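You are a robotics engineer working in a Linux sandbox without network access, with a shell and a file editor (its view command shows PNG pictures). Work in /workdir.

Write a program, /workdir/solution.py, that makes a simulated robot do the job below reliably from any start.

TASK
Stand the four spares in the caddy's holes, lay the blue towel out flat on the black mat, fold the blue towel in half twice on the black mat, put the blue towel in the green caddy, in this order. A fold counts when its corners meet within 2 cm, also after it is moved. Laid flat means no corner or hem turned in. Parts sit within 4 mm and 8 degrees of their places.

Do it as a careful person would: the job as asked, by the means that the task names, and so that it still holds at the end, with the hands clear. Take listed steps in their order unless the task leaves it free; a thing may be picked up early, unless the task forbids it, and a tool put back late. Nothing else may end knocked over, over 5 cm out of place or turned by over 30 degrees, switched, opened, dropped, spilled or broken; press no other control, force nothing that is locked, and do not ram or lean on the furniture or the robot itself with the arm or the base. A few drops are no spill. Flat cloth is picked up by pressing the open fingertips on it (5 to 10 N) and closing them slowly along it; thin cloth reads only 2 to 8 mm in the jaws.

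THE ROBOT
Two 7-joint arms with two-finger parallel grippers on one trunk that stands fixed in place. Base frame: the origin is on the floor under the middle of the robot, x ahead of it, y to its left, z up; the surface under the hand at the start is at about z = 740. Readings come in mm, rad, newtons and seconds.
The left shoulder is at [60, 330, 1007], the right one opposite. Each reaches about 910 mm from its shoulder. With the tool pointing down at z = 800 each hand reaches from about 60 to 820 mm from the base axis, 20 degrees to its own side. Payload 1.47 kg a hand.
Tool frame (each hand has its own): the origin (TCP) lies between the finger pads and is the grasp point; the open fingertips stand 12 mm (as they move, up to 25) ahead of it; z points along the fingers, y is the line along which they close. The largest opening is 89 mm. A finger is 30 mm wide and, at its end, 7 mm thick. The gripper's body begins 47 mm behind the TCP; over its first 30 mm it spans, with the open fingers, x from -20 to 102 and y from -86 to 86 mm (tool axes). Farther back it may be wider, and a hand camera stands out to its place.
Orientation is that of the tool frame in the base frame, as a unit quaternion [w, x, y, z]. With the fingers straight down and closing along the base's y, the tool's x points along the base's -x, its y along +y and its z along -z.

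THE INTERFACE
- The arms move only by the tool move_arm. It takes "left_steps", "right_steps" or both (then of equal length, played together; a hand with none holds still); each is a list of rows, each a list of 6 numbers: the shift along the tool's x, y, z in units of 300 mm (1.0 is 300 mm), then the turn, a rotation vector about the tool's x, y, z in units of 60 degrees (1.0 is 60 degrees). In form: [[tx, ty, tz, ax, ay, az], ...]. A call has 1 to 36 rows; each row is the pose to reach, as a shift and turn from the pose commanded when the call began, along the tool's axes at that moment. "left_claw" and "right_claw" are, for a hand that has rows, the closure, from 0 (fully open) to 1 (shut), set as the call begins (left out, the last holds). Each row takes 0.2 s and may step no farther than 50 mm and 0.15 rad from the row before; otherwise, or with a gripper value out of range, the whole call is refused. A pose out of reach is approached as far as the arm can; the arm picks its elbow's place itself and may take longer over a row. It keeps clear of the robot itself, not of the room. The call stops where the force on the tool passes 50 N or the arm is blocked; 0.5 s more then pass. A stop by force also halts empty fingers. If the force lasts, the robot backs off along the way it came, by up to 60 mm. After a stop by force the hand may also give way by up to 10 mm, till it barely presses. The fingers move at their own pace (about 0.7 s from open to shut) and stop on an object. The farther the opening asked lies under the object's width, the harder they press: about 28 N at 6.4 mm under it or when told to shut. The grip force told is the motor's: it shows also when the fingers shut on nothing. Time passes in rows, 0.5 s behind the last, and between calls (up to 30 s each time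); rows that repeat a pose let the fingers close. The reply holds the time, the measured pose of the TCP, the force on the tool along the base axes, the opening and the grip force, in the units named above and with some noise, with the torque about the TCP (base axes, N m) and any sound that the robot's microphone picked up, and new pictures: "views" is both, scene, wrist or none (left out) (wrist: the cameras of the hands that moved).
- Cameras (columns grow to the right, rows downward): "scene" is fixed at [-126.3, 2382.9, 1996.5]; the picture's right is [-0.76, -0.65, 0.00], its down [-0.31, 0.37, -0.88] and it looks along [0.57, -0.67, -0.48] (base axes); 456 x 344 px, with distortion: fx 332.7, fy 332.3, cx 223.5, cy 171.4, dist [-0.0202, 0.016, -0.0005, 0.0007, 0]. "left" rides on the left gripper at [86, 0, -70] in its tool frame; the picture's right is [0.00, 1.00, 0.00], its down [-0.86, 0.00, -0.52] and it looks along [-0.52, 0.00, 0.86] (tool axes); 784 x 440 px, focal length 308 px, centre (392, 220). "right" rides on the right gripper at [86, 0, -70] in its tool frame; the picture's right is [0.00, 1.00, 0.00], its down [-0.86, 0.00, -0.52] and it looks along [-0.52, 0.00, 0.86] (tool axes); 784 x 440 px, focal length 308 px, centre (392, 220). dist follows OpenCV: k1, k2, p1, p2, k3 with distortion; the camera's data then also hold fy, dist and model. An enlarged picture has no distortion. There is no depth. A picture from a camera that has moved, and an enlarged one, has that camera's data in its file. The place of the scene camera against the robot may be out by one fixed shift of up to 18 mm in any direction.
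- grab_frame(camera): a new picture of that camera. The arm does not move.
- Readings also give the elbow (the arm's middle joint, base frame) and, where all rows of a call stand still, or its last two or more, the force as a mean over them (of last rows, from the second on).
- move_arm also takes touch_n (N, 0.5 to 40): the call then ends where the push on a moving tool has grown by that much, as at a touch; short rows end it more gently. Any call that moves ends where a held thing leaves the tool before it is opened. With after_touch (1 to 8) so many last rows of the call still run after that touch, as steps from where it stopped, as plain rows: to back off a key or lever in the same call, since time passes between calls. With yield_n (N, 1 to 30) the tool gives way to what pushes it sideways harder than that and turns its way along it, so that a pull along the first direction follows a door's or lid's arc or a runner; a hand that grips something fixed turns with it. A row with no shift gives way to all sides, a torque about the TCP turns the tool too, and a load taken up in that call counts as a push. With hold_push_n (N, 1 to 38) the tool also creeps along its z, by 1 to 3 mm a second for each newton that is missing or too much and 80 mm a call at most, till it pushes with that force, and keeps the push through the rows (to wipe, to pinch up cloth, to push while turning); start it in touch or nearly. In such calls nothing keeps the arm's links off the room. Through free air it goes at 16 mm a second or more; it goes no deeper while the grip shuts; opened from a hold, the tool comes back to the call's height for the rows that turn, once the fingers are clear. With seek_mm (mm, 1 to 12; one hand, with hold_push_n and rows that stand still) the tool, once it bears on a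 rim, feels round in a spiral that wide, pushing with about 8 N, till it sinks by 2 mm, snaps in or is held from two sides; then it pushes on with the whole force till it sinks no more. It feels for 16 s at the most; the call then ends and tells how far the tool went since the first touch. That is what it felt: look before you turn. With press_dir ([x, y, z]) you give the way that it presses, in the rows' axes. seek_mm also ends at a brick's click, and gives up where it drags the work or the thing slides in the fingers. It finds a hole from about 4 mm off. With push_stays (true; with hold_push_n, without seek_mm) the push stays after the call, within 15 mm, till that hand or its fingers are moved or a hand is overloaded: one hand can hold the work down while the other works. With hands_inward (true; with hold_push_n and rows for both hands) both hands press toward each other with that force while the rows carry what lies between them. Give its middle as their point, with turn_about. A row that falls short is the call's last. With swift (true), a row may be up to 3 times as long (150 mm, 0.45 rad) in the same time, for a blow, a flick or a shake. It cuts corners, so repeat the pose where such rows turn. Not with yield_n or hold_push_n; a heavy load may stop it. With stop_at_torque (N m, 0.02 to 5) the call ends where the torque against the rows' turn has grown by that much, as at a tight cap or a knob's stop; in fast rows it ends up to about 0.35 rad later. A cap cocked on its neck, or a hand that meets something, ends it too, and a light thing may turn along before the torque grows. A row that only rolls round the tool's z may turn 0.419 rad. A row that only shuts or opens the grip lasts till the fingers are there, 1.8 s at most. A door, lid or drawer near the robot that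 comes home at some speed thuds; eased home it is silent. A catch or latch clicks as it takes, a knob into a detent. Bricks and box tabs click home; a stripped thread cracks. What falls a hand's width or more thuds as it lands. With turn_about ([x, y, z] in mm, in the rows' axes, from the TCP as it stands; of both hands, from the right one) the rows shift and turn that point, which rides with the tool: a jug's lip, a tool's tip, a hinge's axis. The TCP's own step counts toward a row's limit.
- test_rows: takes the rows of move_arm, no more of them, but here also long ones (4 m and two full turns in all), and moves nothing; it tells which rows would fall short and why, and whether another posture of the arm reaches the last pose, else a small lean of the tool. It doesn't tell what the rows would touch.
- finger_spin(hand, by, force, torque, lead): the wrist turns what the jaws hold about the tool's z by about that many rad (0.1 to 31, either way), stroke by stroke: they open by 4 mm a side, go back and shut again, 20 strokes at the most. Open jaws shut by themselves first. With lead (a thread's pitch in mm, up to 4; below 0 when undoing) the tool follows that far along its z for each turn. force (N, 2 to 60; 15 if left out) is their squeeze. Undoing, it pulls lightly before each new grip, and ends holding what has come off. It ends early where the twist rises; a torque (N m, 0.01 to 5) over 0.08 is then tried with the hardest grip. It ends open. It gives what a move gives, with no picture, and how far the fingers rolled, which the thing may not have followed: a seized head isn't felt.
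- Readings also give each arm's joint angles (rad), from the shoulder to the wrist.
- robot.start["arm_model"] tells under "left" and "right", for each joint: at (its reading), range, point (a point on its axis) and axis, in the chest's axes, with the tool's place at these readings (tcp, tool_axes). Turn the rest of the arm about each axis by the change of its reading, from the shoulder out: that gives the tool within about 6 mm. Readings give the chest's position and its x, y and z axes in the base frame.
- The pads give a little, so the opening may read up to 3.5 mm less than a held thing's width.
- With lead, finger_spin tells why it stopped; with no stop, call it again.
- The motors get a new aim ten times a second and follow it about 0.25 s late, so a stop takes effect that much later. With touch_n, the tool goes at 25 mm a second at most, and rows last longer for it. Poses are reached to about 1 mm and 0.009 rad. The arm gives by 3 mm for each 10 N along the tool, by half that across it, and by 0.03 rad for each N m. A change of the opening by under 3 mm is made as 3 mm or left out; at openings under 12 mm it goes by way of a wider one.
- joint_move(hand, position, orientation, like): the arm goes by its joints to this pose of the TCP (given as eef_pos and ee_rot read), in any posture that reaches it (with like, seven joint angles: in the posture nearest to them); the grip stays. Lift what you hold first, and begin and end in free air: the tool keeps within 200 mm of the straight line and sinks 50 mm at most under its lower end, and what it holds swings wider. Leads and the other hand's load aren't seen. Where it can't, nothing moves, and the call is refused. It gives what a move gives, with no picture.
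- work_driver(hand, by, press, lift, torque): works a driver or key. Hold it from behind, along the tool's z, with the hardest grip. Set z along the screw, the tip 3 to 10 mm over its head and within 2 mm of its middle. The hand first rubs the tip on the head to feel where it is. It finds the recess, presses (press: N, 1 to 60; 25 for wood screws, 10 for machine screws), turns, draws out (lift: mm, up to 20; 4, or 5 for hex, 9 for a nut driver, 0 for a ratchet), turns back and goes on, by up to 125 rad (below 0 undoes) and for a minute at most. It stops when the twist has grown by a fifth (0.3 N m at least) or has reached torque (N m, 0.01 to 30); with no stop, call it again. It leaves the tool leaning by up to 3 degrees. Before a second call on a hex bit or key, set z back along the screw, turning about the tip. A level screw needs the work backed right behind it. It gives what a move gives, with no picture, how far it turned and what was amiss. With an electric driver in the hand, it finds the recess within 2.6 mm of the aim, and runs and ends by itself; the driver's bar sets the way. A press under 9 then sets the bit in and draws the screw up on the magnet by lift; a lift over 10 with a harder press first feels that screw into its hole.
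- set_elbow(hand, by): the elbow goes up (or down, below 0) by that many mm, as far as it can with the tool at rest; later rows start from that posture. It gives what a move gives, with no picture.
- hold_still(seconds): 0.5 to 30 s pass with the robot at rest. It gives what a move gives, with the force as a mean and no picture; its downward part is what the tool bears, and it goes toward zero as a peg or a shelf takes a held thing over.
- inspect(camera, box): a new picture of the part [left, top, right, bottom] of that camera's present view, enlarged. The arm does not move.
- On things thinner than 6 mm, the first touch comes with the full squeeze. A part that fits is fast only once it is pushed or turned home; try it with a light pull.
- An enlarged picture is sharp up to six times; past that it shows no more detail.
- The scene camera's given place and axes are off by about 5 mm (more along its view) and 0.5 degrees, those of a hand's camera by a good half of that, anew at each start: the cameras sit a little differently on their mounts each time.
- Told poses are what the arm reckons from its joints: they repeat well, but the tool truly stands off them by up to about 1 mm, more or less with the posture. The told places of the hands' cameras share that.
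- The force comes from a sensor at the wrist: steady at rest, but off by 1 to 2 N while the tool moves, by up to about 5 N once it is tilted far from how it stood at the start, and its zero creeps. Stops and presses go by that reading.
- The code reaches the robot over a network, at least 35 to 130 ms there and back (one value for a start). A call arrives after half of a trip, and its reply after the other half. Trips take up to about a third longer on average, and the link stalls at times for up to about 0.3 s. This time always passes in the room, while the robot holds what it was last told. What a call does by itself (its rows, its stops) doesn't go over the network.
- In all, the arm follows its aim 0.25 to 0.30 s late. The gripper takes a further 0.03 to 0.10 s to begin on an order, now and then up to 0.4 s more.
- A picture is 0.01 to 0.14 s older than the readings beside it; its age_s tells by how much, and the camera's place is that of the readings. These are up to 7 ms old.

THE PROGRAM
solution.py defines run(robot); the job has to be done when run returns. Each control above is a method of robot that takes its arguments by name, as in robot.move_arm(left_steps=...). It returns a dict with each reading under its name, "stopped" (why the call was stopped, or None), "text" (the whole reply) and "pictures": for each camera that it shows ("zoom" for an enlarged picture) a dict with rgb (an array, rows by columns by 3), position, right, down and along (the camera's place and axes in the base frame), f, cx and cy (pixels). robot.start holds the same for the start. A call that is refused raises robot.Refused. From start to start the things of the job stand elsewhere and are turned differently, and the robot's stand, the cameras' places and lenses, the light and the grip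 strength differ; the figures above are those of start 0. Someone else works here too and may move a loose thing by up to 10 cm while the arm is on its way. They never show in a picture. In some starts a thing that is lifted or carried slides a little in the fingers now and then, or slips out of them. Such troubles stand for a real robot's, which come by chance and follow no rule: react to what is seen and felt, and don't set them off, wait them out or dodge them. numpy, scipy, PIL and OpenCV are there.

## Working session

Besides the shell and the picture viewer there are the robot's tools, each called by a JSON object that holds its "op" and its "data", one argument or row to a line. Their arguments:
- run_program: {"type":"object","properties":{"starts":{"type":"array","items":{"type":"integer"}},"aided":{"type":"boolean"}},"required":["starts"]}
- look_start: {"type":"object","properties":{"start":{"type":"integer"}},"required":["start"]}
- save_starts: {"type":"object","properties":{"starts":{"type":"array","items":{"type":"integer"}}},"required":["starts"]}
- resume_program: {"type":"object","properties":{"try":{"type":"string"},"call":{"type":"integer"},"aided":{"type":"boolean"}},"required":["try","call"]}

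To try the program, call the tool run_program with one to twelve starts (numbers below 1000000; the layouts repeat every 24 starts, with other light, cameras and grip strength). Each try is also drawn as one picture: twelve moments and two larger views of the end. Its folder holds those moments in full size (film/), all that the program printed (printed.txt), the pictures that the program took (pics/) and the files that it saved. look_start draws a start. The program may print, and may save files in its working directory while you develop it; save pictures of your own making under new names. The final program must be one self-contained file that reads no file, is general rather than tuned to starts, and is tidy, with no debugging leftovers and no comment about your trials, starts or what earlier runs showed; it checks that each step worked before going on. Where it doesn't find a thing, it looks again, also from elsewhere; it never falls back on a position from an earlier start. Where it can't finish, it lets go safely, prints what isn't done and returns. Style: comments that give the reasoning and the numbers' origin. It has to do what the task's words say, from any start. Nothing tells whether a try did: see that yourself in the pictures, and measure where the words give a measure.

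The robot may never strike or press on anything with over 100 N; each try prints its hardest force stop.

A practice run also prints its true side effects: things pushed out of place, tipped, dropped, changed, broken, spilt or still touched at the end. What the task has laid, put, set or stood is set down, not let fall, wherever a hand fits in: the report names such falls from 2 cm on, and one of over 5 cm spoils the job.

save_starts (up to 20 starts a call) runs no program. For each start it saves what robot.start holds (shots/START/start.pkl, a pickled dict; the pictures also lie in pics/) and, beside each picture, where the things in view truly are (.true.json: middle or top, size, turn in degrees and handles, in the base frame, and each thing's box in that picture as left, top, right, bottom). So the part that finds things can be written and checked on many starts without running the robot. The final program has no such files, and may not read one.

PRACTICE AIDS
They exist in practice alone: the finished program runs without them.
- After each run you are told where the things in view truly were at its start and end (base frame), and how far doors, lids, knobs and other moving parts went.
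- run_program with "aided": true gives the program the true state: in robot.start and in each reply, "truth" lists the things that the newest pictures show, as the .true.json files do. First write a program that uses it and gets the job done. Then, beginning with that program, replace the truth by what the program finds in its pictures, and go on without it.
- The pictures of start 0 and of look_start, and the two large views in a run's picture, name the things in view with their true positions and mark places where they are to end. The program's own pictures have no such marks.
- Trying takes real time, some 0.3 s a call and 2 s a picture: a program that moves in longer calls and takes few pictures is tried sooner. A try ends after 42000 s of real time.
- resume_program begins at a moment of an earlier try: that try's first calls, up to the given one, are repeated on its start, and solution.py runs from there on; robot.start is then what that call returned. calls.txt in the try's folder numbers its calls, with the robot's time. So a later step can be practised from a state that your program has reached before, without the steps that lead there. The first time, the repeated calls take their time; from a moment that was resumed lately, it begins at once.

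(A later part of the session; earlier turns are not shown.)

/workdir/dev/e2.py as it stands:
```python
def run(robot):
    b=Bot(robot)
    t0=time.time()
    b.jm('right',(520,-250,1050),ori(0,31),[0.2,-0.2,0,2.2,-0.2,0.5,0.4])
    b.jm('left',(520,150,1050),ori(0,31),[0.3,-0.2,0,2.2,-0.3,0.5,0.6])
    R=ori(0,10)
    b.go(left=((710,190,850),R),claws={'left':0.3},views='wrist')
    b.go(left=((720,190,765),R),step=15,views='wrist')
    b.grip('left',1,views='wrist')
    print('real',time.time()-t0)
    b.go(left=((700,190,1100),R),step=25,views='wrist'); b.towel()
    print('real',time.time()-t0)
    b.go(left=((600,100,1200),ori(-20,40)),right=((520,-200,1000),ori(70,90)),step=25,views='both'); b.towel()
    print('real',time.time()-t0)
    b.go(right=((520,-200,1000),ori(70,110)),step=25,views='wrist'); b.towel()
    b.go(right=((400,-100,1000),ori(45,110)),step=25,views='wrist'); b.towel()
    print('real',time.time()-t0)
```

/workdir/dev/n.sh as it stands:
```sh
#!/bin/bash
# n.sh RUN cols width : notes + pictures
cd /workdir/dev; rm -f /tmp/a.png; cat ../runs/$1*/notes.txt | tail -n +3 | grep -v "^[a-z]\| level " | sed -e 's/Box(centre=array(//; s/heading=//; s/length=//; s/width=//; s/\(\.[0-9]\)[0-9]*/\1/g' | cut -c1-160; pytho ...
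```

```bash
cd /workdir; cat src/d_1see.py src/d_2handle.py src/d_3spread.py
```

```text
# ---------------------------------------------------------------------------------- seeing the towel

LENGTH, WIDTH = 350., 250.
DIAGONAL = np.hypot(LENGTH, WIDTH)
CLOTH = MAT + 2.5                        # the top of one layer on the mat


class Corner(namedtuple('Corner', 'index tip point angle')):
    """A bend of an outline: its index and tip there, and the point where its two sides would meet."""

    @property
    def gap(self):
        return distance(self.tip, self.point)

    @property
    def square(self):
        """Whether it looks like one of the towel's own corners, if perhaps a curled one."""
        return abs(self.angle - 90) < 24 and self.gap < 14

    @property
    def sharp(self):
        """Turned in by as little as 20 mm, a corner falls 12 mm short of its point."""
        return abs(self.angle - 90) < 14 and self.gap < 8


# start, end: on the hem. inward: the way from it on to its cloth. whole: it has a square corner at both ends.
Hem = namedtuple('Hem', 'start end inward whole merit')


class Shape:
    """The towel as it lies: its outline, counter-clockwise and a point a millimetre, and its corners."""

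    def __init__(self, view, contour, level):
        points = view.on_level(np.vstack([contour[::2], contour[:1]]), level)
        if cv2.contourArea(np.float32(points[:, :2]), True) < 0:
            points = points[::-1]
        along = np.r_[0, np.cumsum(np.linalg.norm(np.diff(points, axis=0), axis=1))]
        self.view = view
        self.outline = np.array([np.interp(np.arange(along[-1]), along, column) for column in points.T]).T
        self.area = area_of(self.outline) / (LENGTH * WIDTH)
        self.middle = self.outline.mean(0)
        # A corner is where the outline turns outward by more than 45 degrees within 50 mm each way.
        ahead, behind = np.roll(self.outline, -50, 0) - self.outline, self.outline - np.roll(self.outline, 50, 0)
        bend = gaussian_filter1d(angle_from(behind, ahead), 8, mode='wrap')
        peaks = np.nonzero((bend > 45) & (bend == maximum_filter1d(bend, 81, mode='wrap')))[0]
        self.corners = [self.corner_at(index) for index in peaks]

    def along(self, index, steps):
        return self.outline[(index + np.asarray(steps)) % len(self.outline)]

    def depth(self, point):
        """How far inside the outline a point is."""
        return cv2.pointPolygonTest(np.float32(self.outline[::4, :2]), (float(point[0]), float(point[1])), True)

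    def corner_at(self, index):
        sides = []
        for way in (1, -1):
            points = self.along(index, way * np.arange(25, 70))
            direction = np.linalg.svd(points - points.mean(0), full_matrices=False)[2][0]
            sides.append((points.mean(0), direction * np.sign(direction @ (points[-1] - points[0]))))
        angle = angle_from(sides[0][1], sides[1][1]) % 360
        point = meeting_point(sides)[0] if 30 < angle < 150 else self.outline[index]
        steps = np.arange(-25, 26)
        index += steps[np.linalg.norm(self.along(index, steps) - point, axis=1).argmin()]
        return Corner(index, self.along(index, 0), point, angle)

    def hem_from(self, corner, way):
        """Follows the hem from a corner, forward (1) or back (-1) along the outline, while it runs straight."""
        points = self.along(corner.index, way * np.arange(400))
        steps = np.arange(40, 365)
        bend = way * angle_from(points[steps] - points[np.maximum(steps - 80, 8)], points[steps + 20] - points[steps])
        last = np.argmax(np.r_[np.abs(bend[:-1]) > 30, True])
        end = points[steps[last] + 10]
        others = [other for other in self.corners if other.square and distance(other.tip, end) < 25]
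        end, clarity = others[0].tip if others else end, 0.02
        if bend[last] < 0 and steps[last] < 200:
            end, clarity = self.hem_within(points[8], points[steps[last]], way)
        inward = way * toward(heading_of(end - corner.tip) + 90)
        return Hem(corner.tip, end, inward, bool(others), min(distance(corner.tip, end), 300) + 3000 * clarity)

    def hem_within(self, start, notch, way):
        """Where two hems cross, the upper one goes on over the cloth as a thin dark line.

        Returns its end and by what part it is darker; grain alone gives up to 0.004.
        """
        light = np.log(self.view.rgb[..., 1:].mean(2) + 10)
        dark = (cv2.GaussianBlur(light, (0, 0), 2.5) - cv2.GaussianBlur(light, (0, 0), 0.9)).clip(-0.02, 0.02)
        lines = []
        for angle in range(-12, 13):
            direction = toward(heading_of(notch - start) + angle)
            for aside in range(-4, 5, 2):
                points = notch + aside * np.cross(UP, direction) + np.arange(25, 105)[:, None] * direction
                lines.append((sample(dark, self.view.pixels(points)).mean(), angle))
        clarity, angle = max(lines)
        if clarity < 0.005:
            return notch, 0.
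        direction = toward(heading_of(notch - start) + angle)
        ends = notch + np.arange(0, LENGTH - distance(start, notch), 4)[:, None] * direction
        beside = [self.depth(end + 10 * way * np.cross(UP, direction)) > 0 for end in ends]
        return ends[max(np.argmin(beside + [False]) - 1, 0)], clarity


def find_towel(view, area, level=CLOTH):
    """The shape of the largest blue patch within the area, or None."""
    mask = opened(view.mask('towel'), 2)
    mask[rows, columns] = area.holds(view.on_level(np.c_[columns, rows] + .5, level))
    found = patches(mask, (60 * view.focal / (view.eye[2] - level)) ** 2)
    return Shape(view, found[0], level) if found else None


# ---------------------------------------------------------------------------------- handling cloth

EMPTY = 0.9                              # shut jaws read up to 0.4 mm; with one layer in them, 1.5 or more
PINCH = 42                               # jaws this wide raise a ridge; narrower ones slide over the cloth
SCRAPE = 68                              # four layers need this much to buckle in


def touching(point, axes, opening):
    """The pose in which the fingertips' lowest edge is on the mat at the point."""
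    edge = [-15 * np.sign(axes[2, 0]) * (abs(axes[2, 0]) > 0.05), 0, finger_length(opening)]
    return at_height(point, MAT) - axes @ edge, axes


def raised(pose, by):
    return pose[0] + by * UP, pose[1]


def reach_down(rig, hand, spot, heading):
    """The steepest orientation that reaches the spot with the jaws closing across a heading, or None.

    Both fingertips have to touch, so the tool can lean only along that heading; backward by
    little, as that brings the camera down. Far out, the heading has to give way toward the arm's.
    """
    toward_arm = wrap(bearing(hand, spot) - heading)
    for give, lean in ((0, 0), (0, 15), (0, -15), (0, 28), (25, 28), (50, 28), (75, 28)):
        axes = tool(heading + np.clip(toward_arm, -give, give), lean)
        if rig.reaches(hand, raised(touching(spot, axes, PINCH), 10)):
            return axes


def check_cloth(rig, hands):
    for hand in hands:
        if rig.opening(hand) < EMPTY:
            raise Setback(f'the {hand} hand has no cloth in it')


def gather(rig, spots, openings, force, still=np.zeros(3)):
    """Presses the fingertips on the cloth at {hand: (point, axes)}, closes them along it and lifts it.

    The hands are so stiff that one layer more under a finger takes the other off the cloth, so at
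    each of the openings they are tilted till both fingers bear. With `still`, the way from the TCP
    to one finger, the hand moves so that this finger stays where it is.
    """
    def load(hand):
        return np.array([rig.reply[hand + '_ft_force'], rig.reply[hand + '_ft_torque']])

    def press(opening, tilts, shift=0):
        rig.play({hand: [(rig.position(hand) + shift * still, rig.axes(hand) @ turn([1, 0, 0], tilt))] * 2
                  for hand, tilt in tilts.items()}, opening, hold_push_n=force)

    poses = {hand: touching(*spot, openings[0]) for hand, spot in spots.items()}
    for hand in sorted(poses, reverse=True):          # the right hand first, as it has been looking from the middle
        rig.posture(hand, raised(poses[hand], 110))
    rig.move({hand: raised(pose, 35) for hand, pose in poses.items()}, openings[0], rest=2)
    free = {hand: load(hand) for hand in poses}
    rig.move({hand: raised(pose, 4) for hand, pose in poses.items()}, step=5, touch_n=force - 2)
    for opening, narrower in zip(openings, [*openings[1:], 0]):
        tilts = dict.fromkeys(poses, 0.)
        for _ in range(6 if opening > 35 else 1):
            press(opening, tilts)
            for hand, tilt in tilts.items():
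                push, torque = (load(hand) - free[hand]) @ rig.axes(hand)
                # Where the push acts: -1 and 1 are the two fingertips.
                where = (1000 * torque[0] + finger_length(opening) * push[1]) / max(-push[2], 2) / (opening / 2 + 3.5)
                tilt = -tilt / 2 if tilt * where < 0 else np.sign(where) * (abs(tilt) or 65 / opening)
                tilts[hand] = tilt * (abs(where) > 0.6)
                DBG.setdefault('lv', []).append('%s%.1f' % (hand[0], where))  #DBG
            if not any(tilts.values()):
                break
        note('level', opening, *DBG.pop('lv'), *[rig.axes(h)[2, 1] * 57.3 for h in poses], *[rig.position(h) for h in poses])  #DBG
        if opening in DBG.get('watch', ()): zoom(rig, list(poses)[0], 'o%d' % opening)  #DBG
        if still.any():
            press(None, dict.fromkeys(poses, 0.), (opening - narrower) / 2)
    press(0, dict.fromkeys(poses, 0.))
    rig.rise(list(spots), 15)
    note('pinch', [rig.opening(hand) for hand in spots]); towel('pinched')  #DBG
    check_cloth(rig, spots)


def pinch(rig, spots):
    """Takes up the top layer as a ridge."""
    gather(rig, spots, [PINCH], 8)
    rig.rise(list(spots), 25)


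def scrape(rig, edge, inward):
    """Takes up all layers at an edge with the right hand.

    One finger pins them, so that they cannot shift, while the other pushes the edge along the mat.
    """
    axes = turn(np.cross(inward, UP), 4) @ tool(heading_of(inward) + 90)
    gather(rig, {'right': (edge + (SCRAPE / 2 - 7) * inward, axes)}, range(SCRAPE, 10, -10), 6, inward)


def drag(rig, spots, goals):
    """Slides the towel over the table under the fingertips, which unlike a pinch leaves no crease."""
    axes = tool(0, 15)
    poses = {hand: touching(spot, axes, PINCH) for hand, spot in spots.items()}
    rig.move({hand: [raised(pose, 110), raised(pose, 20)] for hand, pose in poses.items()}, PINCH)
    rig.move({hand: raised(pose, 3) for hand, pose in poses.items()}, step=5, touch_n=4)
    push = dict(hold_push_n=4, press_dir=(axes.T @ -UP).tolist())
    rig.play({hand: [rig.pose(hand)] * 2 for hand in spots}, **push)
    rig.move({hand: (rig.position(hand) + at_height(goals[hand] - spots[hand], 0), None) for hand in spots}, step=12, **push)
    rig.rise(list(spots), 70)


def shake(rig, hands, times=2):
    """Jerks the cloth up and down by 100 mm, which shakes out folds that friction would keep."""
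    rig.play({hand: [raised(rig.pose(hand), by) for by in (-100, -100, 0, 0) * times + (0, 0)] for hand in hands},
             swift=True)
    check_cloth(rig, hands)


def abreast(rig, base, span, *stages):
    """Routes for two hands side by side through (ahead of the base, height over the mat, lean) stages.

    The jaws close across the line between the hands; each camera stays on the side that it is on.
    """
    line = rig.position('left') - rig.position('right')
    return {hand: [(base.point(ahead, SIDE[hand] * span / 2, MAT + height),
                    tool(base.heading, lean, -90 * np.sign(rig.axes(hand)[:, 0] @ line))) for ahead, height, lean in stages]
            for hand in HANDS}


def front_of(bench, left=0.):
    """A base for two hands on the table's edge, before the middle of the mat."""
    return around((bench.edge, bench.mat.centre[1] + left), 0)


def stretch(rig, most):
    """Draws the hands apart till the cloth pulls with 3 N; returns the span that leaves it just slack."""
    line = at_height(rig.position('left') - rig.position('right'), 0)
    more = (most * unit(line) - line) / 2
    rig.move({hand: (rig.position(hand) + SIDE[hand] * more, None) for hand in HANDS}, step=5, touch_n=3)
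    check_cloth(rig, HANDS)
    note('span', distance(*map(rig.position, HANDS)), [rig.opening(hand) for hand in HANDS])  #DBG
    return distance(*map(rig.position, HANDS)) - 10


def release(rig, hands, opening=32):
    """Lets go and draws off; returns where."""
    points = [rig.position(hand) for hand in hands]
    rig.grip(hands, opening)
    rig.rise(hands, 70)
    return points


def stand_by(rig, hand):
    rig.posture(hand, outstretched(hand, (440, 310 * SIDE[hand], 1100), 25))


def look_at_towel(rig, mat):
    """The towel's shape, from where the open fingers hide nothing on the table."""
    area = mat._replace(centre=mat.point(0, 90), length=mat.length + 160, width=mat.width + 270)
    stand_by(rig, 'left')
    for offset in ELSEWHERE:
        rig.posture('right', looking(np.array([570, -60, MAT + 430]) + offset))
        rig.grip('right', WIDE)
        shape = find_towel(rig.view('right'), area)
        if shape is not None:
            keep(shape.view, 'towel', [c.point for c in shape.corners]); towel()  #DBG
            return shape
    raise Setback('the towel is not to be seen')


def lay_in_row(rig, hand):
    """Shakes out what one hand holds and draws it down across the mat; returns where it let go."""
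    rig.move({hand: [outstretched(hand, (620, rig.position(hand)[1], MAT + 330), 20),
                     outstretched(hand, (610, -150 * SIDE[hand], MAT + 360), 30)]})
    shake(rig, [hand])
    rig.move({hand: [outstretched(hand, (620, 70 * SIDE[hand], MAT + 80), 10),
                     outstretched(hand, (620, 130 * SIDE[hand], MAT + 45), 0)]})
    return release(rig, [hand])


def put_down(rig, bench):
    """Frees the hands after a setback. Cloth that hangs from them is laid on the mat first.

    Returns where they then let it go, or None if none was hanging.
    """
    low = [hand for hand in HANDS if rig.position(hand)[2] < MAT + 110]
    aloft = [hand for hand in HANDS if EMPTY < rig.opening(hand) < 20 and hand not in low]
    if low:
        rig.move({hand: (at_height(rig.position(hand), MAT + 35), None) for hand in low}, step=5, touch_n=3)
        release(rig, low)
    if len(aloft) == 2:
        span = min(distance(*map(rig.position, HANDS)), 300)
        rig.move(abreast(rig, front_of(bench, 45), span, (60, 370, 10), (80, 200, 10), (220, 45, 10)))
        return release(rig, HANDS)
    if aloft:
        stand_by(rig, OTHER[aloft[0]])
        return lay_in_row(rig, aloft[0])


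def recover(rig, bench, setback):
    """Reports a setback and puts the towel down, over again if that meets with one too."""
    print(f'Trying again: {setback}.')
    note('SETBACK', setback)  #DBG
    for _ in range(3):
        try:
            return put_down(rig, bench)
        except Setback as another:
            print(f'Trying again: {another}.')
            note('SETBACK2', another)  #DBG


# ---------------------------------------------------------------------------------- spreading

def within_reach(spot):
    """Both fingertips are on the table, and the hand is clear of the caddy and of the rack at the left."""
    return spot[0] > 502 and -262 < spot[1] < 215


def trail(rig, mat, shape, held):
    """Takes a heap up by its rim, far from where it was last held, and lays it down in a row."""
    hand = 'left' if shape.middle[1] > mat.centre[1] else 'right'
    spots = np.stack(np.meshgrid(np.arange(500., 900, 6), np.arange(-300., 300, 6)), -1).reshape(-1, 2)
    spots = [spot for spot in spots if within_reach(spot) and shape.depth(spot) > 20]
    away = np.mean(held, 0)[:2] if held else np.array([900., 300 * SIDE[hand]]) + DBG.get('jitter', 0)
    stand_by(rig, OTHER[hand])
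    for spot in sorted(spots, key=lambda spot: -distance(spot, away)):
        axes = reach_down(rig, hand, spot, bearing(hand, spot))
        if axes is not None:
            pinch(rig, {hand: (spot, axes)})
            return lay_in_row(rig, hand)
    raise Setback('the towel is out of reach')


def grips_at(rig, spots):
    """{hand: (spot, axes)} with the jaws closing across the line between two spots, if both hands get there.

    The ridge that they raise then runs from hand to hand, and the cloth hangs from it in one plane.
    """
    left, right = sorted(spots, key=lambda spot: -spot[1])
    # The wrists need 150 mm, and one hand cannot work behind the other.
    if distance(left, right) < 150 or left[1] - right[1] < 0.5 * distance(left, right):
        return None
    grips = {}
    for hand, spot in zip(HANDS, (left, right)):
        outward = heading_of(SIDE[hand] * (left - right))
        axes = reach_down(rig, hand, spot, outward)
        if axes is None and distance(left, right) > 300:       # there is room for a camera between the hands
            axes = reach_down(rig, hand, spot, outward + 180)
        if axes is None or not within_reach(spot):
            return None
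        grips[hand] = spot, axes
    return grips


def spot_near(shape, end, other, inward, margin):
    """Where to pinch near one end of a line: on the line, or just inside it if it is a hem."""
    way = unit(other - end)
    across = np.cross(UP, way) if inward is None else inward
    offsets = np.arange(-40 if inward is None else -8, 61, 2)
    for along in range(17 + margin, 70, 3):           # at 17 mm the finger is on the cloth with its whole width
        point = end + along * way
        on = [offset for offset in offsets if shape.depth(point + offset * across) > 0]
        if len(on) > 18:
            # The outer finger goes 5 mm inside a hem.
            first = on[0] if inward is None or on[0] > offsets[0] else 0
            return point + across * min(first + PINCH / 2 + 5 + margin if inward is not None else 10, (first + on[-1]) / 2)
    return end + 40 * way


def best_grips(rig, shape, held, margin):
    """Where the two hands should take the towel next, and the hem that this is, if it is one.

    What hung lowest at the last lay is a true corner and lies open; where it was held it may be
    bunched. Held by a hem that starts at such a corner, all the rest of the towel hangs free.
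    """
    def freshness(corner):
        return min(150, *(distance(corner.tip[:2], point[:2]) for point in held))

    hems = [shape.hem_from(corner, way) for corner in shape.corners if corner.square and freshness(corner) > 90
            for way in (1, -1)]
    # Held by a short hem, the towel would only come to lie lengthwise, with its long hems out of reach.
    hems = [hem for hem in hems if not (hem.whole and distance(hem.start, hem.end) < WIDTH + 12)]
    DBG['hems'] = hems  #DBG
    pairs = sorted(combinations(shape.corners, 2),
                   key=lambda pair: -distance(pair[0].tip, pair[1].tip) - sum(map(freshness, pair)) / 2)
    for line in sorted(hems, key=lambda hem: -hem.merit) + [Hem(a.tip, b.tip, None, False, 0) for a, b in pairs]:
        grips = grips_at(rig, [spot_near(shape, *ends, line.inward, margin)
                               for ends in ((line.start, line.end), (line.end, line.start))])
        if grips:
            return grips, line
    return None, None


def hang(rig, bench, grips):
    """Lifts the towel by two spots, shakes it and pulls it taut; returns the span of the hands."""
    pinch(rig, grips)
    rig.move(abreast(rig, front_of(bench, 65), distance(*map(rig.position, HANDS)) - 20, (110, 370, 10)))
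    span = stretch(rig, DIAGONAL)
    rig.move(abreast(rig, front_of(bench, 65), span - 15, (110, 370, 10)))
    shake(rig, HANDS)
    if DBG.get('scene'): scene('hung')  #DBG
    return stretch(rig, DIAGONAL)


def draw_on(rig, bench, span, whole):
    """Draws the hanging towel on over the table's edge, which strokes its lower corners open."""
    note('draw on')  #DBG
    # A long hem is held with a span of 320 mm. Any more has to stay off the caddy, any less within reach.
    base = front_of(bench, abs(span - 320) / 2)
    # From a whole hem the full width hangs down; from any other line, less.
    end = WIDTH + 15 if whole else WIDTH - 15
    rig.move(abreast(rig, base, span, (-60, 370, 0), (-60, 90, 0)), rest=2)
    rig.move(abreast(rig, base, span, (end - 90, 60, 8), (end, 34, 17 if whole else 10)), step=25)
    check_cloth(rig, HANDS)
    return release(rig, HANDS)


def far_corners(shape):
    """{hand: corner} for the two corners that are farthest from the robot."""
    corners = sorted(shape.corners, key=lambda corner: -corner.point[0])[:2]
    if len(corners) < 2:
        raise Setback('the towel shows no corners')
    return dict(zip(HANDS, sorted(corners, key=lambda corner: -corner.point[1])))


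def lay_flat(rig, bench, span):
    """Lays the towel down from its far hem toward the robot.

    The pinch has folded the held hem, so that is let go just past the table's edge, where it
    drops open. Then the towel is slid back on to the mat.
    """
    note('lay flat')  #DBG
    base = front_of(bench)
    rig.move(abreast(rig, base, span, (323, 290, 35), (323, 250, 35)), rest=2)
    rig.move(abreast(rig, base, span, (128, 80, 5), (-25, 55, 0), (-25, 26, 0)), step=25)
    check_cloth(rig, HANDS)
    release(rig, HANDS)
    mat = bench.mat
    corners = far_corners(look_at_towel(rig, mat))
    spots = {hand: corner.tip - [14, 36 * SIDE[hand], 0] for hand, corner in corners.items()}
    apart = distance(*spots.values())
    goals = {hand: mat.point(WIDTH + 5 - mat.length / 2, SIDE[hand] * apart / 2, CLOTH) for hand in HANDS}
    drag(rig, spots, goals)
    return list(goals.values())


def lies_flat(shape, mat):
    """Whether the towel is open, on the mat and crosswise. A hem turned in by 15 mm takes 4 percent off the area."""
    tips = [corner.tip for corner in shape.corners]
    return (shape.area > 0.99 and len(tips) == 4 and all(corner.sharp for corner in shape.corners)
            and mat.holds(tips, 5).all() and Box.around(tips).width > LENGTH - 20)


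def spread(rig, bench, held):
    """Lays the towel out again and again, each time by better spots, till it is flat; returns its shape."""
    misses, laid = 0, False
    for _ in range(DBG.get('rounds', 30)):
        shape = look_at_towel(rig, bench.mat)
        note('area', shape.area * 100, TRUTH.get('blue towel', {}).get('lies_open', 0) * 100, [(int(c.angle), int(c.gap)) for c in shape.corners], 'real', time.time() - DBG['t0'])  #DBG
        DBG.setdefault('areas', []).append(int(shape.area * 100))  #DBG
        if lies_flat(shape, bench.mat):
            return shape
        try:
            grips, line = best_grips(rig, shape, held, 4 * (misses % 4)) if held else (None, None)
            if grips is None:
                held, laid = trail(rig, bench.mat, shape, held), False
            else:
                show_grips(shape, grips)  #DBG
                span = hang(rig, bench, grips)
                # If laying it flat has just failed, it is turned over, to be taken by its other hem.
                whole = line.whole and span > LENGTH - 50
                laid = whole and not laid
                held = lay_flat(rig, bench, span) if laid else draw_on(rig, bench, span, whole)
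            misses = 0
        except Setback as setback:
            held, misses = recover(rig, bench, setback) or held, misses + 1
    raise Setback('the towel would not lie flat')
```

```bash
cd /workdir; cat src/d_4fold.py src/dbg.py src/e2.py src/t6.py; cat dev/tc.py dev/cz.py
```

```text
# ---------------------------------------------------------------------------------- folding

# The second fold needs a grip on both layers, and a pinch takes only the upper one. So the first
# fold is laid with its near side just over the table's edge, where it can be taken by its faces.
OVERHANG = 28


def look_closely(rig, point, layers):
    """The rectangle round the folded towel, heading away from the robot."""
    stand_by(rig, 'left')
    for offset in ELSEWHERE / 2:
        rig.posture('right', looking(at_height(point, MAT + 300) - [40, 0, 0] + offset))
        rig.grip('right', WIDE)
        shape = find_towel(rig.view('right'), around(point, 420), MAT + 2.5 * layers)
        if shape is not None:
            box = Box.around(shape.outline)
            keep(shape.view, 'close'); towel(); note('box', box, shape.area * LENGTH * WIDTH / box.length / box.width * 100); gaps('fold%d' % (layers // 2))  #DBG
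            return box
    raise Setback('the towel is not to be seen')


def check_fold(box, length, width):
    """Layers that have shifted make the outline larger. Well folded, it reads about 7 mm over size."""
    if not (-8 < box.length - length < 20 and -8 < box.width - width < 20):
        raise Setback(f'the fold came out {box.length:.0f} by {box.width:.0f} mm')


def fold_once(rig, bench, shape):
    """Pinches up the towel's short middle line, so that its halves hang side by side, and lays them down."""
    corners = sorted((corner.point for corner in shape.corners), key=lambda point: point[0])
    near, far = np.mean(corners[:2], 0), np.mean(corners[2:], 0)
    way = unit(far - near)
    # One hand works behind the other; with these leans the arms' middles stay 150 mm apart.
    # A leaning finger touches with its near edge, so the two spots are not equally far in.
    leans = {'right': 15, 'left': 28}
    spots = {'right': far - 25 * way, 'left': near + 8 * way}
    pinch(rig, {hand: (spots[hand], tool(heading_of(way), leans[hand])) for hand in leans})
    xs = {hand: bench.edge - OVERHANG + 0.98 * (rig.position(hand) - near) @ way for hand in HANDS}
    hems = bench.mat.point(0, bench.mat.width / 2 - 35)[1]

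    def routes(*stages):
        return {hand: [(np.array([xs[hand], hems - right, MAT + height]), turn([1, 0, 0], tilt) @ tool(0, leans[hand]))
                       for right, height, tilt in stages] for hand in HANDS}

    rig.rise(HANDS, 175)
    # The hems touch down 15 mm early and are drawn to their place, which lines them up.
    rig.move(routes((-5, 215, 0), (-15, 185, 0)), rest=3)
    rig.move(routes((85, 90, 8), (LENGTH / 2 - 5, 38, 15)), step=20)
    check_cloth(rig, HANDS)
    release(rig, HANDS)
    half = look_closely(rig, np.array([bench.edge + 100, hems - LENGTH / 4]), 2)
    check_fold(half, WIDTH, LENGTH / 2)
    return half


def by_faces(hand, tip, pitch, opening=0.):
    """The pose with the lower fingertip at `tip`, the fingers pointing ahead and `pitch` below level.

    The hands come in 15 degrees from their own sides, with their cameras outward.
    """
    axes = turn([0, 1, 0], pitch) @ turn(UP, -15 * SIDE[hand]) @ tool(0, 90, -90 * SIDE[hand])
    return np.array(tip, float) - axes @ [0, -SIDE[hand] * opening / 2, finger_length(opening)], axes


LEVEL = 29                               # any nearer to level, the forearm meets the trunk


def take_near_side(rig, edge, ys):
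    """Scoops up the side that droops over the table's edge at {hand: y} and grips it."""
    def routes(hands, *stages):
        return {hand: [by_faces(hand, (edge - back, ys[hand], TABLE + 2 + up), LEVEL, opening) for back, up, opening in stages]
                for hand in hands}

    # The wrists have to bend up, and do so safely only from these postures.
    for hand in ('right', 'left'):
        rig.posture(hand, outstretched(hand, (edge + 20, ys[hand] + 40 * SIDE[hand], MAT + 210), 25))
    rig.move(routes(HANDS, (50, 150, 75), (50, 40, 75)), 75)
    hands = HANDS
    for gap in (7, 10, 4):
        rig.move(routes(hands, (50, -42, 75)), 75)
        # Drawing back as it rises, a finger straightens the cloth rather than rucking it.
        rig.move(routes(hands, (gap, -42, 75), (gap, -28, 75), (gap + 7, 0, 75)), step=5, touch_n=4)
        note('scooped', gap, rig.stopped)  #DBG
        if not rig.stopped:
            for opening in (50, 25, 0):
                rig.move(routes(hands, (gap + 7, 0, opening)), opening, rest=2)
            note('held', [rig.opening(hand) for hand in HANDS]); towel()  #DBG
            hands = [hand for hand in hands if not EMPTY < rig.opening(hand) < 6]     # a crumpled corner reads 10 mm
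            if not hands:
                return
            rig.move(routes(hands, (gap + 7, 0, 25)), 25, rest=2)
        rig.move(routes(hands, (55, -10, 25)), step=15)
    raise Setback('the side at the edge could not be gripped')


# The way of the fingertips in the second fold: the part of the way across, the height and the hands'
# pitch. The arc is flattened to 90 mm from 107, to leave the other half in peace.
TURN_OVER = ((0.02, 25, 35), (0.12, 58, 45), (0.3, 82, 58), (0.5, 90, 70), (0.7, 80, 80), (0.88, 52, 88), (1, 16, 94))
FLAP = 28                                # how far the hems fall on beyond the fingertips when they are let go


def fold_again(rig, bench, half):
    """Turns the near half over on to the far half by its two corners."""
    across = {hand: SIDE[hand] * (LENGTH / 4 - 16) for hand in HANDS}
    starts = {hand: np.array([bench.edge - 10, half.point(-100, across[hand])[1], TABLE + 2]) for hand in HANDS}
    ends = {hand: half.point(half.length / 2 - 3 - FLAP, across[hand], TABLE + 2) for hand in HANDS}
    try:
        take_near_side(rig, bench.edge, {hand: starts[hand][1] for hand in HANDS})
        rig.move({hand: [by_faces(hand, starts[hand] + part * (ends[hand] - starts[hand]) + up * UP, pitch)
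                         for part, up, pitch in TURN_OVER] for hand in HANDS}, step=15, rest=1)
        towel('landed')  #DBG
        check_cloth(rig, HANDS)
    except Setback:
        rig.grip(HANDS, 14)
        rig.move({hand: [(rig.position(hand) - 40 * rig.axes(hand)[:, 2], None),
                         by_faces(hand, at_height(starts[hand] - [40, 0, 0], MAT + 150), LEVEL),
                         by_faces(hand, at_height(starts[hand], MAT + 200), 70)] for hand in HANDS})
        raise
    # Going on ahead, the near fingers stroke the hems down.
    rig.grip(HANDS, 20)
    rig.move({hand: [by_faces(hand, ends[hand] + [ahead, 0, up], pitch) for ahead, up, pitch in ((25, 22, 85), (25, 100, 70))]
              for hand in HANDS}, step=15)
    pile = look_closely(rig, half.point(WIDTH / 4), 4)
    check_fold(pile, WIDTH / 2, LENGTH / 2)
    return pile


def compartment_of(caddy):
    """The caddy's floor, from its near wall to its block."""
    return Box(caddy.box.point(-27), caddy.box.heading, caddy.box.length - 64, caddy.box.width - 8)


def carry(rig, pile, floor):
    """Takes the folded towel by its closed side and lays it in the caddy, the open side first."""
    inward = toward(pile.heading)
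    scrape(rig, pile.point(-pile.length / 2), inward)
    if rig.opening('right') < 4.5:                    # all four layers, doubled, read 7 mm
        raise Setback('the hand has only a part of the folded towel')
    hanging = WIDTH / 2 - 45
    axes = tool(floor.heading)

    def route(*stages):
        return {'right': [(floor.point(-5, left - floor.width / 2, CADDY_FLOOR + finger_length(0) + height), axes)
                          for left, height in stages]}

    rig.move({'right': [(at_height(rig.position('right') + hanging * inward, MAT + hanging + 90), None), (None, axes)]}, step=20)
    rig.move(route((45, hanging + 65), (30, hanging + 30)), step=25, rest=3)
    towel('over'); keep(rig.view('right'), 'over')  #DBG
    rig.move(route((24, hanging - 5), (70, hanging / 2 - 5), (hanging + 38, 14)), step=15)
    towel('laid')  #DBG
    check_cloth(rig, ['right'])
    release(rig, ['right'], SCRAPE)


def look_into(rig, floor):
    """The towel's shape in the caddy, or None."""
    rig.posture('right', looking(floor.point(-40, 0, MAT + 300)))
    rig.grip('right', WIDE)
    shape = find_towel(rig.view('right'), floor._replace(width=floor.width + 60), CADDY_FLOOR + 10)
    if shape: keep(shape.view, 'in'); towel(); note('box', Box.around(shape.outline, 90)); gaps('in')  #DBG
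    return shape


def fetch_back(rig, floor):
    """Takes the towel out of the caddy again, if it is there; returns where it was let go."""
    shape = look_into(rig, floor)
    if shape is None:
        return None
    spots = [floor.point(ahead, left) for ahead in range(-60, 41, 10) for left in range(-30, 31, 10)]
    pinch(rig, {'right': (max(spots, key=shape.depth), tool(floor.heading + 90))})
    rig.move({'right': (at_height(rig.position('right'), MAT + 360), None)})
    return lay_in_row(rig, 'right')


def stow_towel(rig, bench, steps):
    """Spreads, folds and stows the towel; whatever goes wrong after the spreading, it starts afresh."""
    held, floor = None, None
    for _ in range(DBG.get('tries', 6)):
        try:
            held = floor and fetch_back(rig, floor) or held
        except Setback as setback:
            recover(rig, bench, setback)
            continue
        steps.clear()
        shape = spread(rig, bench, held)
        try:
            steps.append('laid flat')
            pile = fold_again(rig, bench, fold_once(rig, bench, shape))
            steps.append('folded')
            floor = compartment_of(search(rig, find_caddy, 'the caddy'))
            note('floor', floor)  #DBG
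            carry(rig, pile, floor)
            shape = look_into(rig, floor)
            if shape is None or not floor.holds(shape.outline, 5).all():
                raise Setback('the towel is not wholly in the caddy')
            check_fold(Box.around(shape.outline, floor.heading + 90), WIDTH / 2, LENGTH / 2)
            steps.append('put in the caddy')
            return
        except Setback as setback:
            held = recover(rig, bench, setback)
    raise Setback('the towel would not stay folded')


# ---- development hooks
import time, pickle
np.set_printoptions(precision=1, suppress=True, linewidth=200)
TRUTH = {}; DBG = dict(n=0, calls=0, elbow=0, t0=time.time(), verbose=False, rig=None, log=[])
def dbg_truth(reply, count=0):
    DBG['calls'] += count
    for t in reply.get('truth', None) or []:
        TRUTH[t['name'] + ('T' if 'top' in t else '')] = t
def dbg_call(rig, control):
    DBG['rig'] = rig; DBG['calls'] += 1; dbg_truth(rig.reply)
    e = rig.reply['right_elbow'][1]
    if e < -385 and e < DBG['elbow'] - 3: DBG['elbow'] = e; note('ELBOW', e, rig.position('right'))
    if DBG['verbose']: note(control, *[(rig.position(h), rig.opening(h), np.round(rig.reply[h + '_joint angles'], 1).tolist()) for h in HANDS], str(rig.stopped)[:60])
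def say(*a):
    print('%.0f' % (DBG['rig'].reply['clock'] if DBG['rig'] else 0), *[round(float(x), 1) if isinstance(x, (float, np.floating)) else x for x in a])
def note(*a):
    with open('notes.txt', 'a') as f: print('%.0f #%d' % (DBG['rig'].reply['clock'] if DBG['rig'] else 0, DBG['calls']), *[round(float(x), 1) if isinstance(x, (float, np.floating)) else x for x in a], file=f)
def corners():
    t = TRUTH.get('blue towel'); return t and np.array(t['own_corners'])
def towel(tag=''):
    c = corners()
    if c is not None: note('TOWEL', tag, c.astype(int).tolist(), int(TRUTH['blue towel']['top_z']))
def keep(view, name='', marks=(), lines=(), true=True):
    o = np.ascontiguousarray(view.rgb.clip(0, 255).astype(np.uint8)[:, :, ::-1])
    for p in marks: cv2.circle(o, tuple(map(int, view.pixels(p))), 4, (0, 255, 255), 1)
    for l in lines: cv2.polylines(o, [view.pixels(l).astype(np.int32)], True, (0, 255, 0), 1)
    if true and corners() is not None:
        for i, p in enumerate(corners()):
            q = tuple(map(int, np.clip(view.pixels(p), -99, 999))); cv2.circle(o, q, 2, (0, 0, 255), 1); cv2.putText(o, str(i), (q[0] + 4, q[1]), 0, 0.45, (0, 0, 255))
    DBG['n'] += 1; cv2.putText(o, '%d %s t=%.0f' % (DBG['n'], name, DBG['rig'].reply['clock'] if DBG['rig'] else 0), (10, 22), 0, 0.7, (0, 255, 0), 2)
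    cv2.imwrite('top%03d.png' % DBG['n'], o)
    DBG['log'].append((name, view.eye, view.axes, view.rgb.clip(0, 255).astype(np.uint8), dict(TRUTH), (view.focal, view.middle)))
def scene(name='', at=(590, -20, 950.), size=330):
    robot = DBG['rig'].robot
    if 'sview' not in DBG:
        p = robot.start.get('pictures', {}).get('scene')
        if p is None: p = robot.grab_frame(camera='scene')['pictures']['scene']; DBG['calls'] += 1
        DBG['sview'] = View(p)
    v = DBG['sview']; u = v.pixels(at); k = v.focal * size / distance(at, v.eye)
    r = robot.inspect(camera='scene', box=[int(u[0] - k * 1.3), int(u[1] - k), int(min(456, u[0] + k * 1.3)), int(u[1] + k)]); dbg_truth(r, 1); keep(View(r['pictures']['zoom']), name); towel(name)
def dbg_end():
    pickle.dump(DBG['log'], open('log.pkl', 'wb')); say('real', time.time() - DBG['t0'])
ARM={'left': {'at': [0.47717, -0.08604, 0.0384, 2.06123, 0.00349, 1.16658, -2.62759], 'range': [[-3.05433, 3.05433], [-2.02458, 2.05949], [-3.05433, 3.05433], [-0.05236, 3.15905], [-3.05433, 3.05433], [-1.65806, 3.10669], [-3.05433, 3.05433]], 'point': [[60.0, 330.0, 0.0], [60.0, 330.0, 0.0], [37.6, 341.6, 291.9], [83.2, 315.8, 296.4], [383.8, 145.7, 232.9], [383.8, 145.7, 232.9], [449.9, 108.4, 135.8]], 'axis': [[0.0, 0.0, -1.0], [0.4592, 0.8883, 0.0], [0.0763, -0.0394, -0.9963], [0.4928, 0.8701, 0.0033], [-0.8005, 0.4519, 0.3936], [0.4916, 0.8708, 0.0], [0.0002, -0.0002, 1.0]], 'slides': [False, False, False, False, False, False, False], 'tcp': [449.9, 108.4, -14.0], 'tool_axes': [[-1.0, 0.0, 0.0002], [0.0, 1.0, 0.0002], [-0.0002, 0.0002, -1.0]]}, 'right': {'at': [-1.53135, -0.50702, 1.34809, 1.95913, 0.51103, 1.33884, 2.79846], 'range': [[-3.05433, 3.05433], [-2.02458, 2.05949], [-3.05433, 3.05433], [-0.05236, 3.15905], [-3.05433, 3.05433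], [-1.65806, 3.10669], [-3.05433, 3.05433]], 'point': [[60.0, -330.0, 0.0], [60.0, -330.0, 0.0], [54.4, -187.8, 256.1], [105.9, -195.9, 261.8], [447.2, -277.6, 248.2], [447.2, -277.6, 248.2], [518.7, -302.8, 151.1]], 'axis': [[0.0, 0.0, 1.0], [0.9992, 0.0395, 0.0], [-0.0192, 0.4852, 0.8742], [0.1871, 0.8606, -0.4736], [0.9163, -0.3267, -0.2318], [0.3364, 0.9417, 0.0024], [-0.001, 0.003, -1.0]], 'slides': [False, False, False, False, False, False, False], 'tcp': [518.5, -302.4, 1.3], 'tool_axes': [[-1.0, -0.0001, 0.001], [-0.0001, 1.0, 0.003], [-0.001, 0.003, -1.0]]}, 'chest': [0.1, -0.1, 1007.1]}
def dbg_start(robot):
    robot.start.setdefault('arm_model', ARM); robot.start.setdefault('chest position', ARM['chest']); dbg_truth(robot.start)

def resumed(robot, setup=None):
    rig = Rig(robot); DBG['rig'] = rig
    if setup:
        note('SETUP', repr(setup))
        rig.shift = {h: np.array(v) for h, v in setup['shift'].items()}; rig.gains = {h: np.array(v) for h, v in setup['gains'].items()}
        return rig, Bench(Box(np.array(setup['mat'][0]), *setup['mat'][1:]), 480.)
    rig.reply = robot.hold_still(seconds=0.5); rig.grip(HANDS, WIDE); DBG['calls'] += 3
    robot.start['pictures'] = {h: robot.grab_frame(camera=h)['pictures'][h] for h in HANDS}
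    return rig, set_up(rig)
LAYOUTS={0: [450, 108, 993], 1: [438, 150, 1000], 2: [380, 98, 1082], 3: [454, 89, 1003], 4: [451, 103, 1027], 5: [446, 125, 1059], 6: [432, 165, 1026], 7: [434, 160, 1036], 8: [382, 90, 1074], 9: [366, 138, 1079], 10: [382, 84, 1070], 11: [492, 89, 1039], 12: [376, 108, 1070], 13: [372, 124, 1080], 14: [446, 123, 1058], 15: [440, 145, 1003], 16: [383, 84, 1084], 17: [445, 127, 1018], 18: [451, 103, 1027], 19: [452, 99, 1052], 20: [442, 136, 1036], 21: [448, 115, 980], 22: [384, 78, 1083], 23: [438, 149, 1040]}
def layout(robot): return min(LAYOUTS, key=lambda k: distance(LAYOUTS[k], robot.start['left_eef_pos']))

def resumed_any(robot):
    """SETUPS: {clock: (name, setup)}"""
    name, setup = SETUPS[min(SETUPS, key=lambda c: abs(c - robot.start['clock']))]
    DBG['name'] = name; return resumed(robot, setup)

def show_grips(shape, grips):
    p = 'top%03d.png' % DBG['n']; o = cv2.imread(p); P = lambda q: tuple(map(int, shape.view.pixels(q)))
    for h, (q, R) in grips.items():
        q = at_height(q, CLOTH)
        for sg in (1, -1): cv2.line(o, P(q + sg * 24 * R[:, 1] + 15 * R[:, 0]), P(q + sg * 24 * R[:, 1] - 15 * R[:, 0]), (255, 0, 255), 2)
    cv2.imwrite(p, o)

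def zoom(rig, hand, name, box=(232, 100, 552, 340)):
    r = rig.robot.inspect(camera=hand, box=list(box)); dbg_truth(r, 1); keep(View(r['pictures']['zoom'], rig.shift[hand], rig.gains[hand]), name); towel(name)
def gaps(tag):
    c = corners()
    if c is None: return
    pairs = ((0, 3), (1, 2)) if tag == 'fold1' else list(combinations(range(4), 2))
    g = max(distance(c[a], c[b]) for a, b in pairs); h = max(distance(c[a, :2], c[b, :2]) for a, b in pairs)
    note('GAP', tag, g, h, (c - c.mean(0)).astype(int).tolist()); DBG.setdefault('gaps', []).append('%s %d/%d' % (tag, g, h))
def run(robot):
    rig, bench = resumed_any(robot); steps = []; DBG['tries'] = 1
    try: stow_towel(rig, bench, steps)
    except Setback as e: say('SETBACK', e)
    finally: say(DBG.get('areas'), DBG.get('gaps'), steps[-1:]); dbg_end()
def run(robot):
    rig = Rig(robot); steps = []
    try:
        bench = set_up(rig); note('edge', bench.edge)
        left = stand_spares(rig, bench.mat)
        note('SPARES DONE', left)
        if left: say('left', left)
        stow_towel(rig, bench, steps)
    except Setback as e: say('SETBACK', e)
    finally: say(DBG.get('areas'), DBG.get('gaps'), steps[-1:]); dbg_end()
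import sys,glob,cv2,pickle,numpy as np,re
# tc.py RUNGLOB name-regex cols size [slice]: kept pictures, one row per run, cropped round the blue
ds=sorted((d for g in sys.argv[1].split(',') for d in glob.glob(f'/workdir/runs/{g}*')),key=lambda d:(d.split('_')[0],int(d.split('start')[-1]))); cols=int(sys.argv[3]); W=int(sys.argv[4]); H=W*3//4; ims=[]
for d in ds:
    try: names=[l[0] for l in pickle.load(open(d+'/log.pkl','rb'))]
    except Exception: continue
    ps=[(d+'/top%03d.png'%(i+1),n,i+1) for i,n in enumerate(names) if re.search(sys.argv[2],n)]
    if len(sys.argv)>5: ps=eval('ps[%s]'%sys.argv[5])
    for p,n,i in ps:
        im=cv2.imread(p)
        if im.shape[:2]==(440,784) and n in('towel','flat','folded'): im=im[0:300,190:590]
        k=min(W/im.shape[1],H/im.shape[0]); im=cv2.resize(im,None,fx=k,fy=k,interpolation=cv2.INTER_AREA)
        o=np.zeros((H,W,3),np.uint8); o[:min(H,im.shape[0]),:min(W,im.shape[1])]=im[:H,:W]
        cv2.putText(o,'%s/%d %s'%(d.split('start')[-1],i,n),(5,H-6),0,0.5,(0,255,255)); ims.append(o)
    while len(ims)%cols and len(ps)>1: ims.append(np.zeros((H,W,3),np.uint8))
while len(ims)%cols: ims.append(ims[0]*0)
cv2.imwrite('/tmp/a.png',np.vstack([np.hstack(ims[i:i+cols]) for i in range(0,len(ims),cols)])); print(len(ims))
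import sys,glob,pickle,re; sys.path.insert(0,'/workdir')
from te import *
# cz.py RUN regex cols size half : crops round the towel's true middle, enlarged
ims=[]; W=int(sys.argv[4]); half=float(sys.argv[5])
for d in sorted((d for g in sys.argv[1].split(',') for d in glob.glob(f'/workdir/runs/{g}*')),key=lambda d:(d.split('_')[0],int(d.split('start')[-1]))):
    try: L=pickle.load(open(d+'/log.pkl','rb'))
    except Exception: continue
    L=[(i,l) for i,l in enumerate(L) if re.search(sys.argv[2],l[0])]
    if len(sys.argv)>6: L=eval('L[%s]'%sys.argv[6])
    for i,l in L:
        v=mk(l); m=v.mask('towel'); f=patches(m)
        if not f: continue
        c=(f[0].min(0)+f[0].max(0))/2; h=max(half,(f[0].max(0)-f[0].min(0)).max()/2+6); k=W/2/h
        M=np.array([[k,0,W/2-k*c[0]],[0,k,W/2-k*c[1]]]); im=cv2.warpAffine(np.clip(l[3][:,:,::-1]*(200/np.percentile(l[3][m],99)),0,255).astype(np.uint8),M,(W,W),flags=cv2.INTER_CUBIC)
        t=l[4].get('blue towel')
        if t:
            for j,p in enumerate(t['own_corners']):
                q=tuple(map(int,M@np.r_[v.pixels(p)-.5,1])); cv2.circle(im,q,2,(0,0,255),-1)
        cv2.putText(im,'%s/%d %s'%(d.split('start')[-1],i+1,l[0]),(5,W-6),0,0.5,(0,255,255)); ims.append(im)
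cols=int(sys.argv[3])
while len(ims)%cols: ims.append(ims[0]*0)
cv2.imwrite('/tmp/a.png',np.vstack([np.hstack(ims[i:i+cols]) for i in range(0,len(ims),cols)])); print(len(ims))
```

```bash
cd /workdir/dev; ./n.sh 075_ 4 400; echo; ./n.sh 074_ 4 400 | tail -40
```

```text
387 #4 area 105.7 100.0 [(89, 3), (88, 2), (88, 4), (94, 0)] real 2.3
407 #13 pinch [2.4, 2.4]
407 #13 TOWEL pinched [[778, 75, 745], [523, 76, 747], [520, -246, 744], [774, -246, 750]] 770
426 #23 TOWEL  [[708, 74, 745], [454, 73, 738], [468, 47, 716], [707, 43, 744]] 751
426 #23 box [582.2, -12. , 743. ]), -0.9, 254.5, 181.7) 93.4
426 #23 GAP fold1 36.8 31.0 [[123, 14, 9], [-130, 13, 2], [-116, -12, -19], [122, -16, 8]]
442 #28 scooped 7 None
447 #31 held [2.8, 2.4]
447 #31 TOWEL  [[703, 75, 746], [454, 74, 747], [458, 47, 744], [702, 45, 744]] 755
453 #32 TOWEL landed [[704, 76, 744], [681, 70, 770], [680, 44, 767], [702, 45, 744]] 774
463 #38 TOWEL  [[703, 75, 745], [704, 71, 753], [698, 44, 761], [702, 45, 744]] 762
463 #38 box [640.5, -12.4, 743. ]), -0.7, 127.7, 184.2) 95.2
463 #38 GAP fold2 35.2 31.4 [[1, 16, -5], [2, 12, 2], [-3, -14, 10], [0, -13, -6]]
465 #40 floor [ 647.8, -403.6,  743. ]), 0.0, 238.5, 187.9)
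491 #59 pinch [7.2]
491 #59 TOWEL pinched [[701, 75, 746], [705, 71, 752], [699, 44, 757], [701, 44, 744]] 792
494 #60 swing 30 -199.9 [713.4 -13.9 907. ] [ 642.9 -467.5  878.2]
496 #61 POSTURE right [713.4 -13.9 907. ] [0.3, 1.3, 1.1, 0.2, -1.1, 1.6, -0.9] [0.4, 1.2, 0.0, 0.3, -0.0, 1.5, -1.0] [321.1, -199.0, 1066.0]
501 #62 TOWEL over [[718, -495, 785], [711, -505, 786], [690, -506, 800], [711, -464, 783]] 889
504 #64 TOWEL laid [[725, -441, 761], [722, -440, 767], [694, -439, 772], [704, -442, 746]] 794
510 #69 TOWEL  [[728, -441, 758], [725, -441, 763], [697, -440, 769], [704, -442, 745]] 783
510 #69 box [ 640.1, -387.7,  743. ]), 90.6, 120.5, 177.9)
510 #69 GAP in 32.9 31.0 [[14, 0, 0], [11, 0, 4], [-16, 1, 10], [-9, -1, -13]]
4

405 #12 pinch [2.4, 2.4]
405 #12 TOWEL pinched [[778, 74, 745], [524, 77, 748], [519, -247, 744], [774, -246, 750]] 770
411 #15 TOWEL hung [[706, 106, 745], [458, 115, 743], [452, 107, 741], [699, 86, 746]] 916
424 #23 TOWEL  [[707, 76, 745], [453, 71, 737], [454, 69, 722], [705, 75, 744]] 754
424 #23 box [583. , -12.6, 743. ]), 0.1, 256.7, 182.2) 94.5
424 #23 GAP fold1 15.2 254.0 [[127, 3, 8], [-126, -1, 0], [-125, -3, -15], [125, 2, 7]]
439 #29 TOWEL scooped [[707, 76, 745], [454, 71, 752], [451, 68, 753], [705, 75, 744]] 763
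443 #32 TOWEL held [[705, 73, 745], [452, 71, 751], [450, 66, 752], [704, 74, 744]] 753
450 #35 TOWEL landed [[705, 74, 746], [697, 72, 770], [697, 68, 775], [703, 74, 744]] 775
453 #38 SHORT left [714.6  66.1 783.7] [0.2, 1.3, 0.2, 0.4, 0.0, 1.4, 1.8] t the tool's z of: [5.0, -1.2]
8
```

```bash
cd /workdir/dev; python3 tc.py 074_,075_ . 4 440 "0:"
```

```text
16
```

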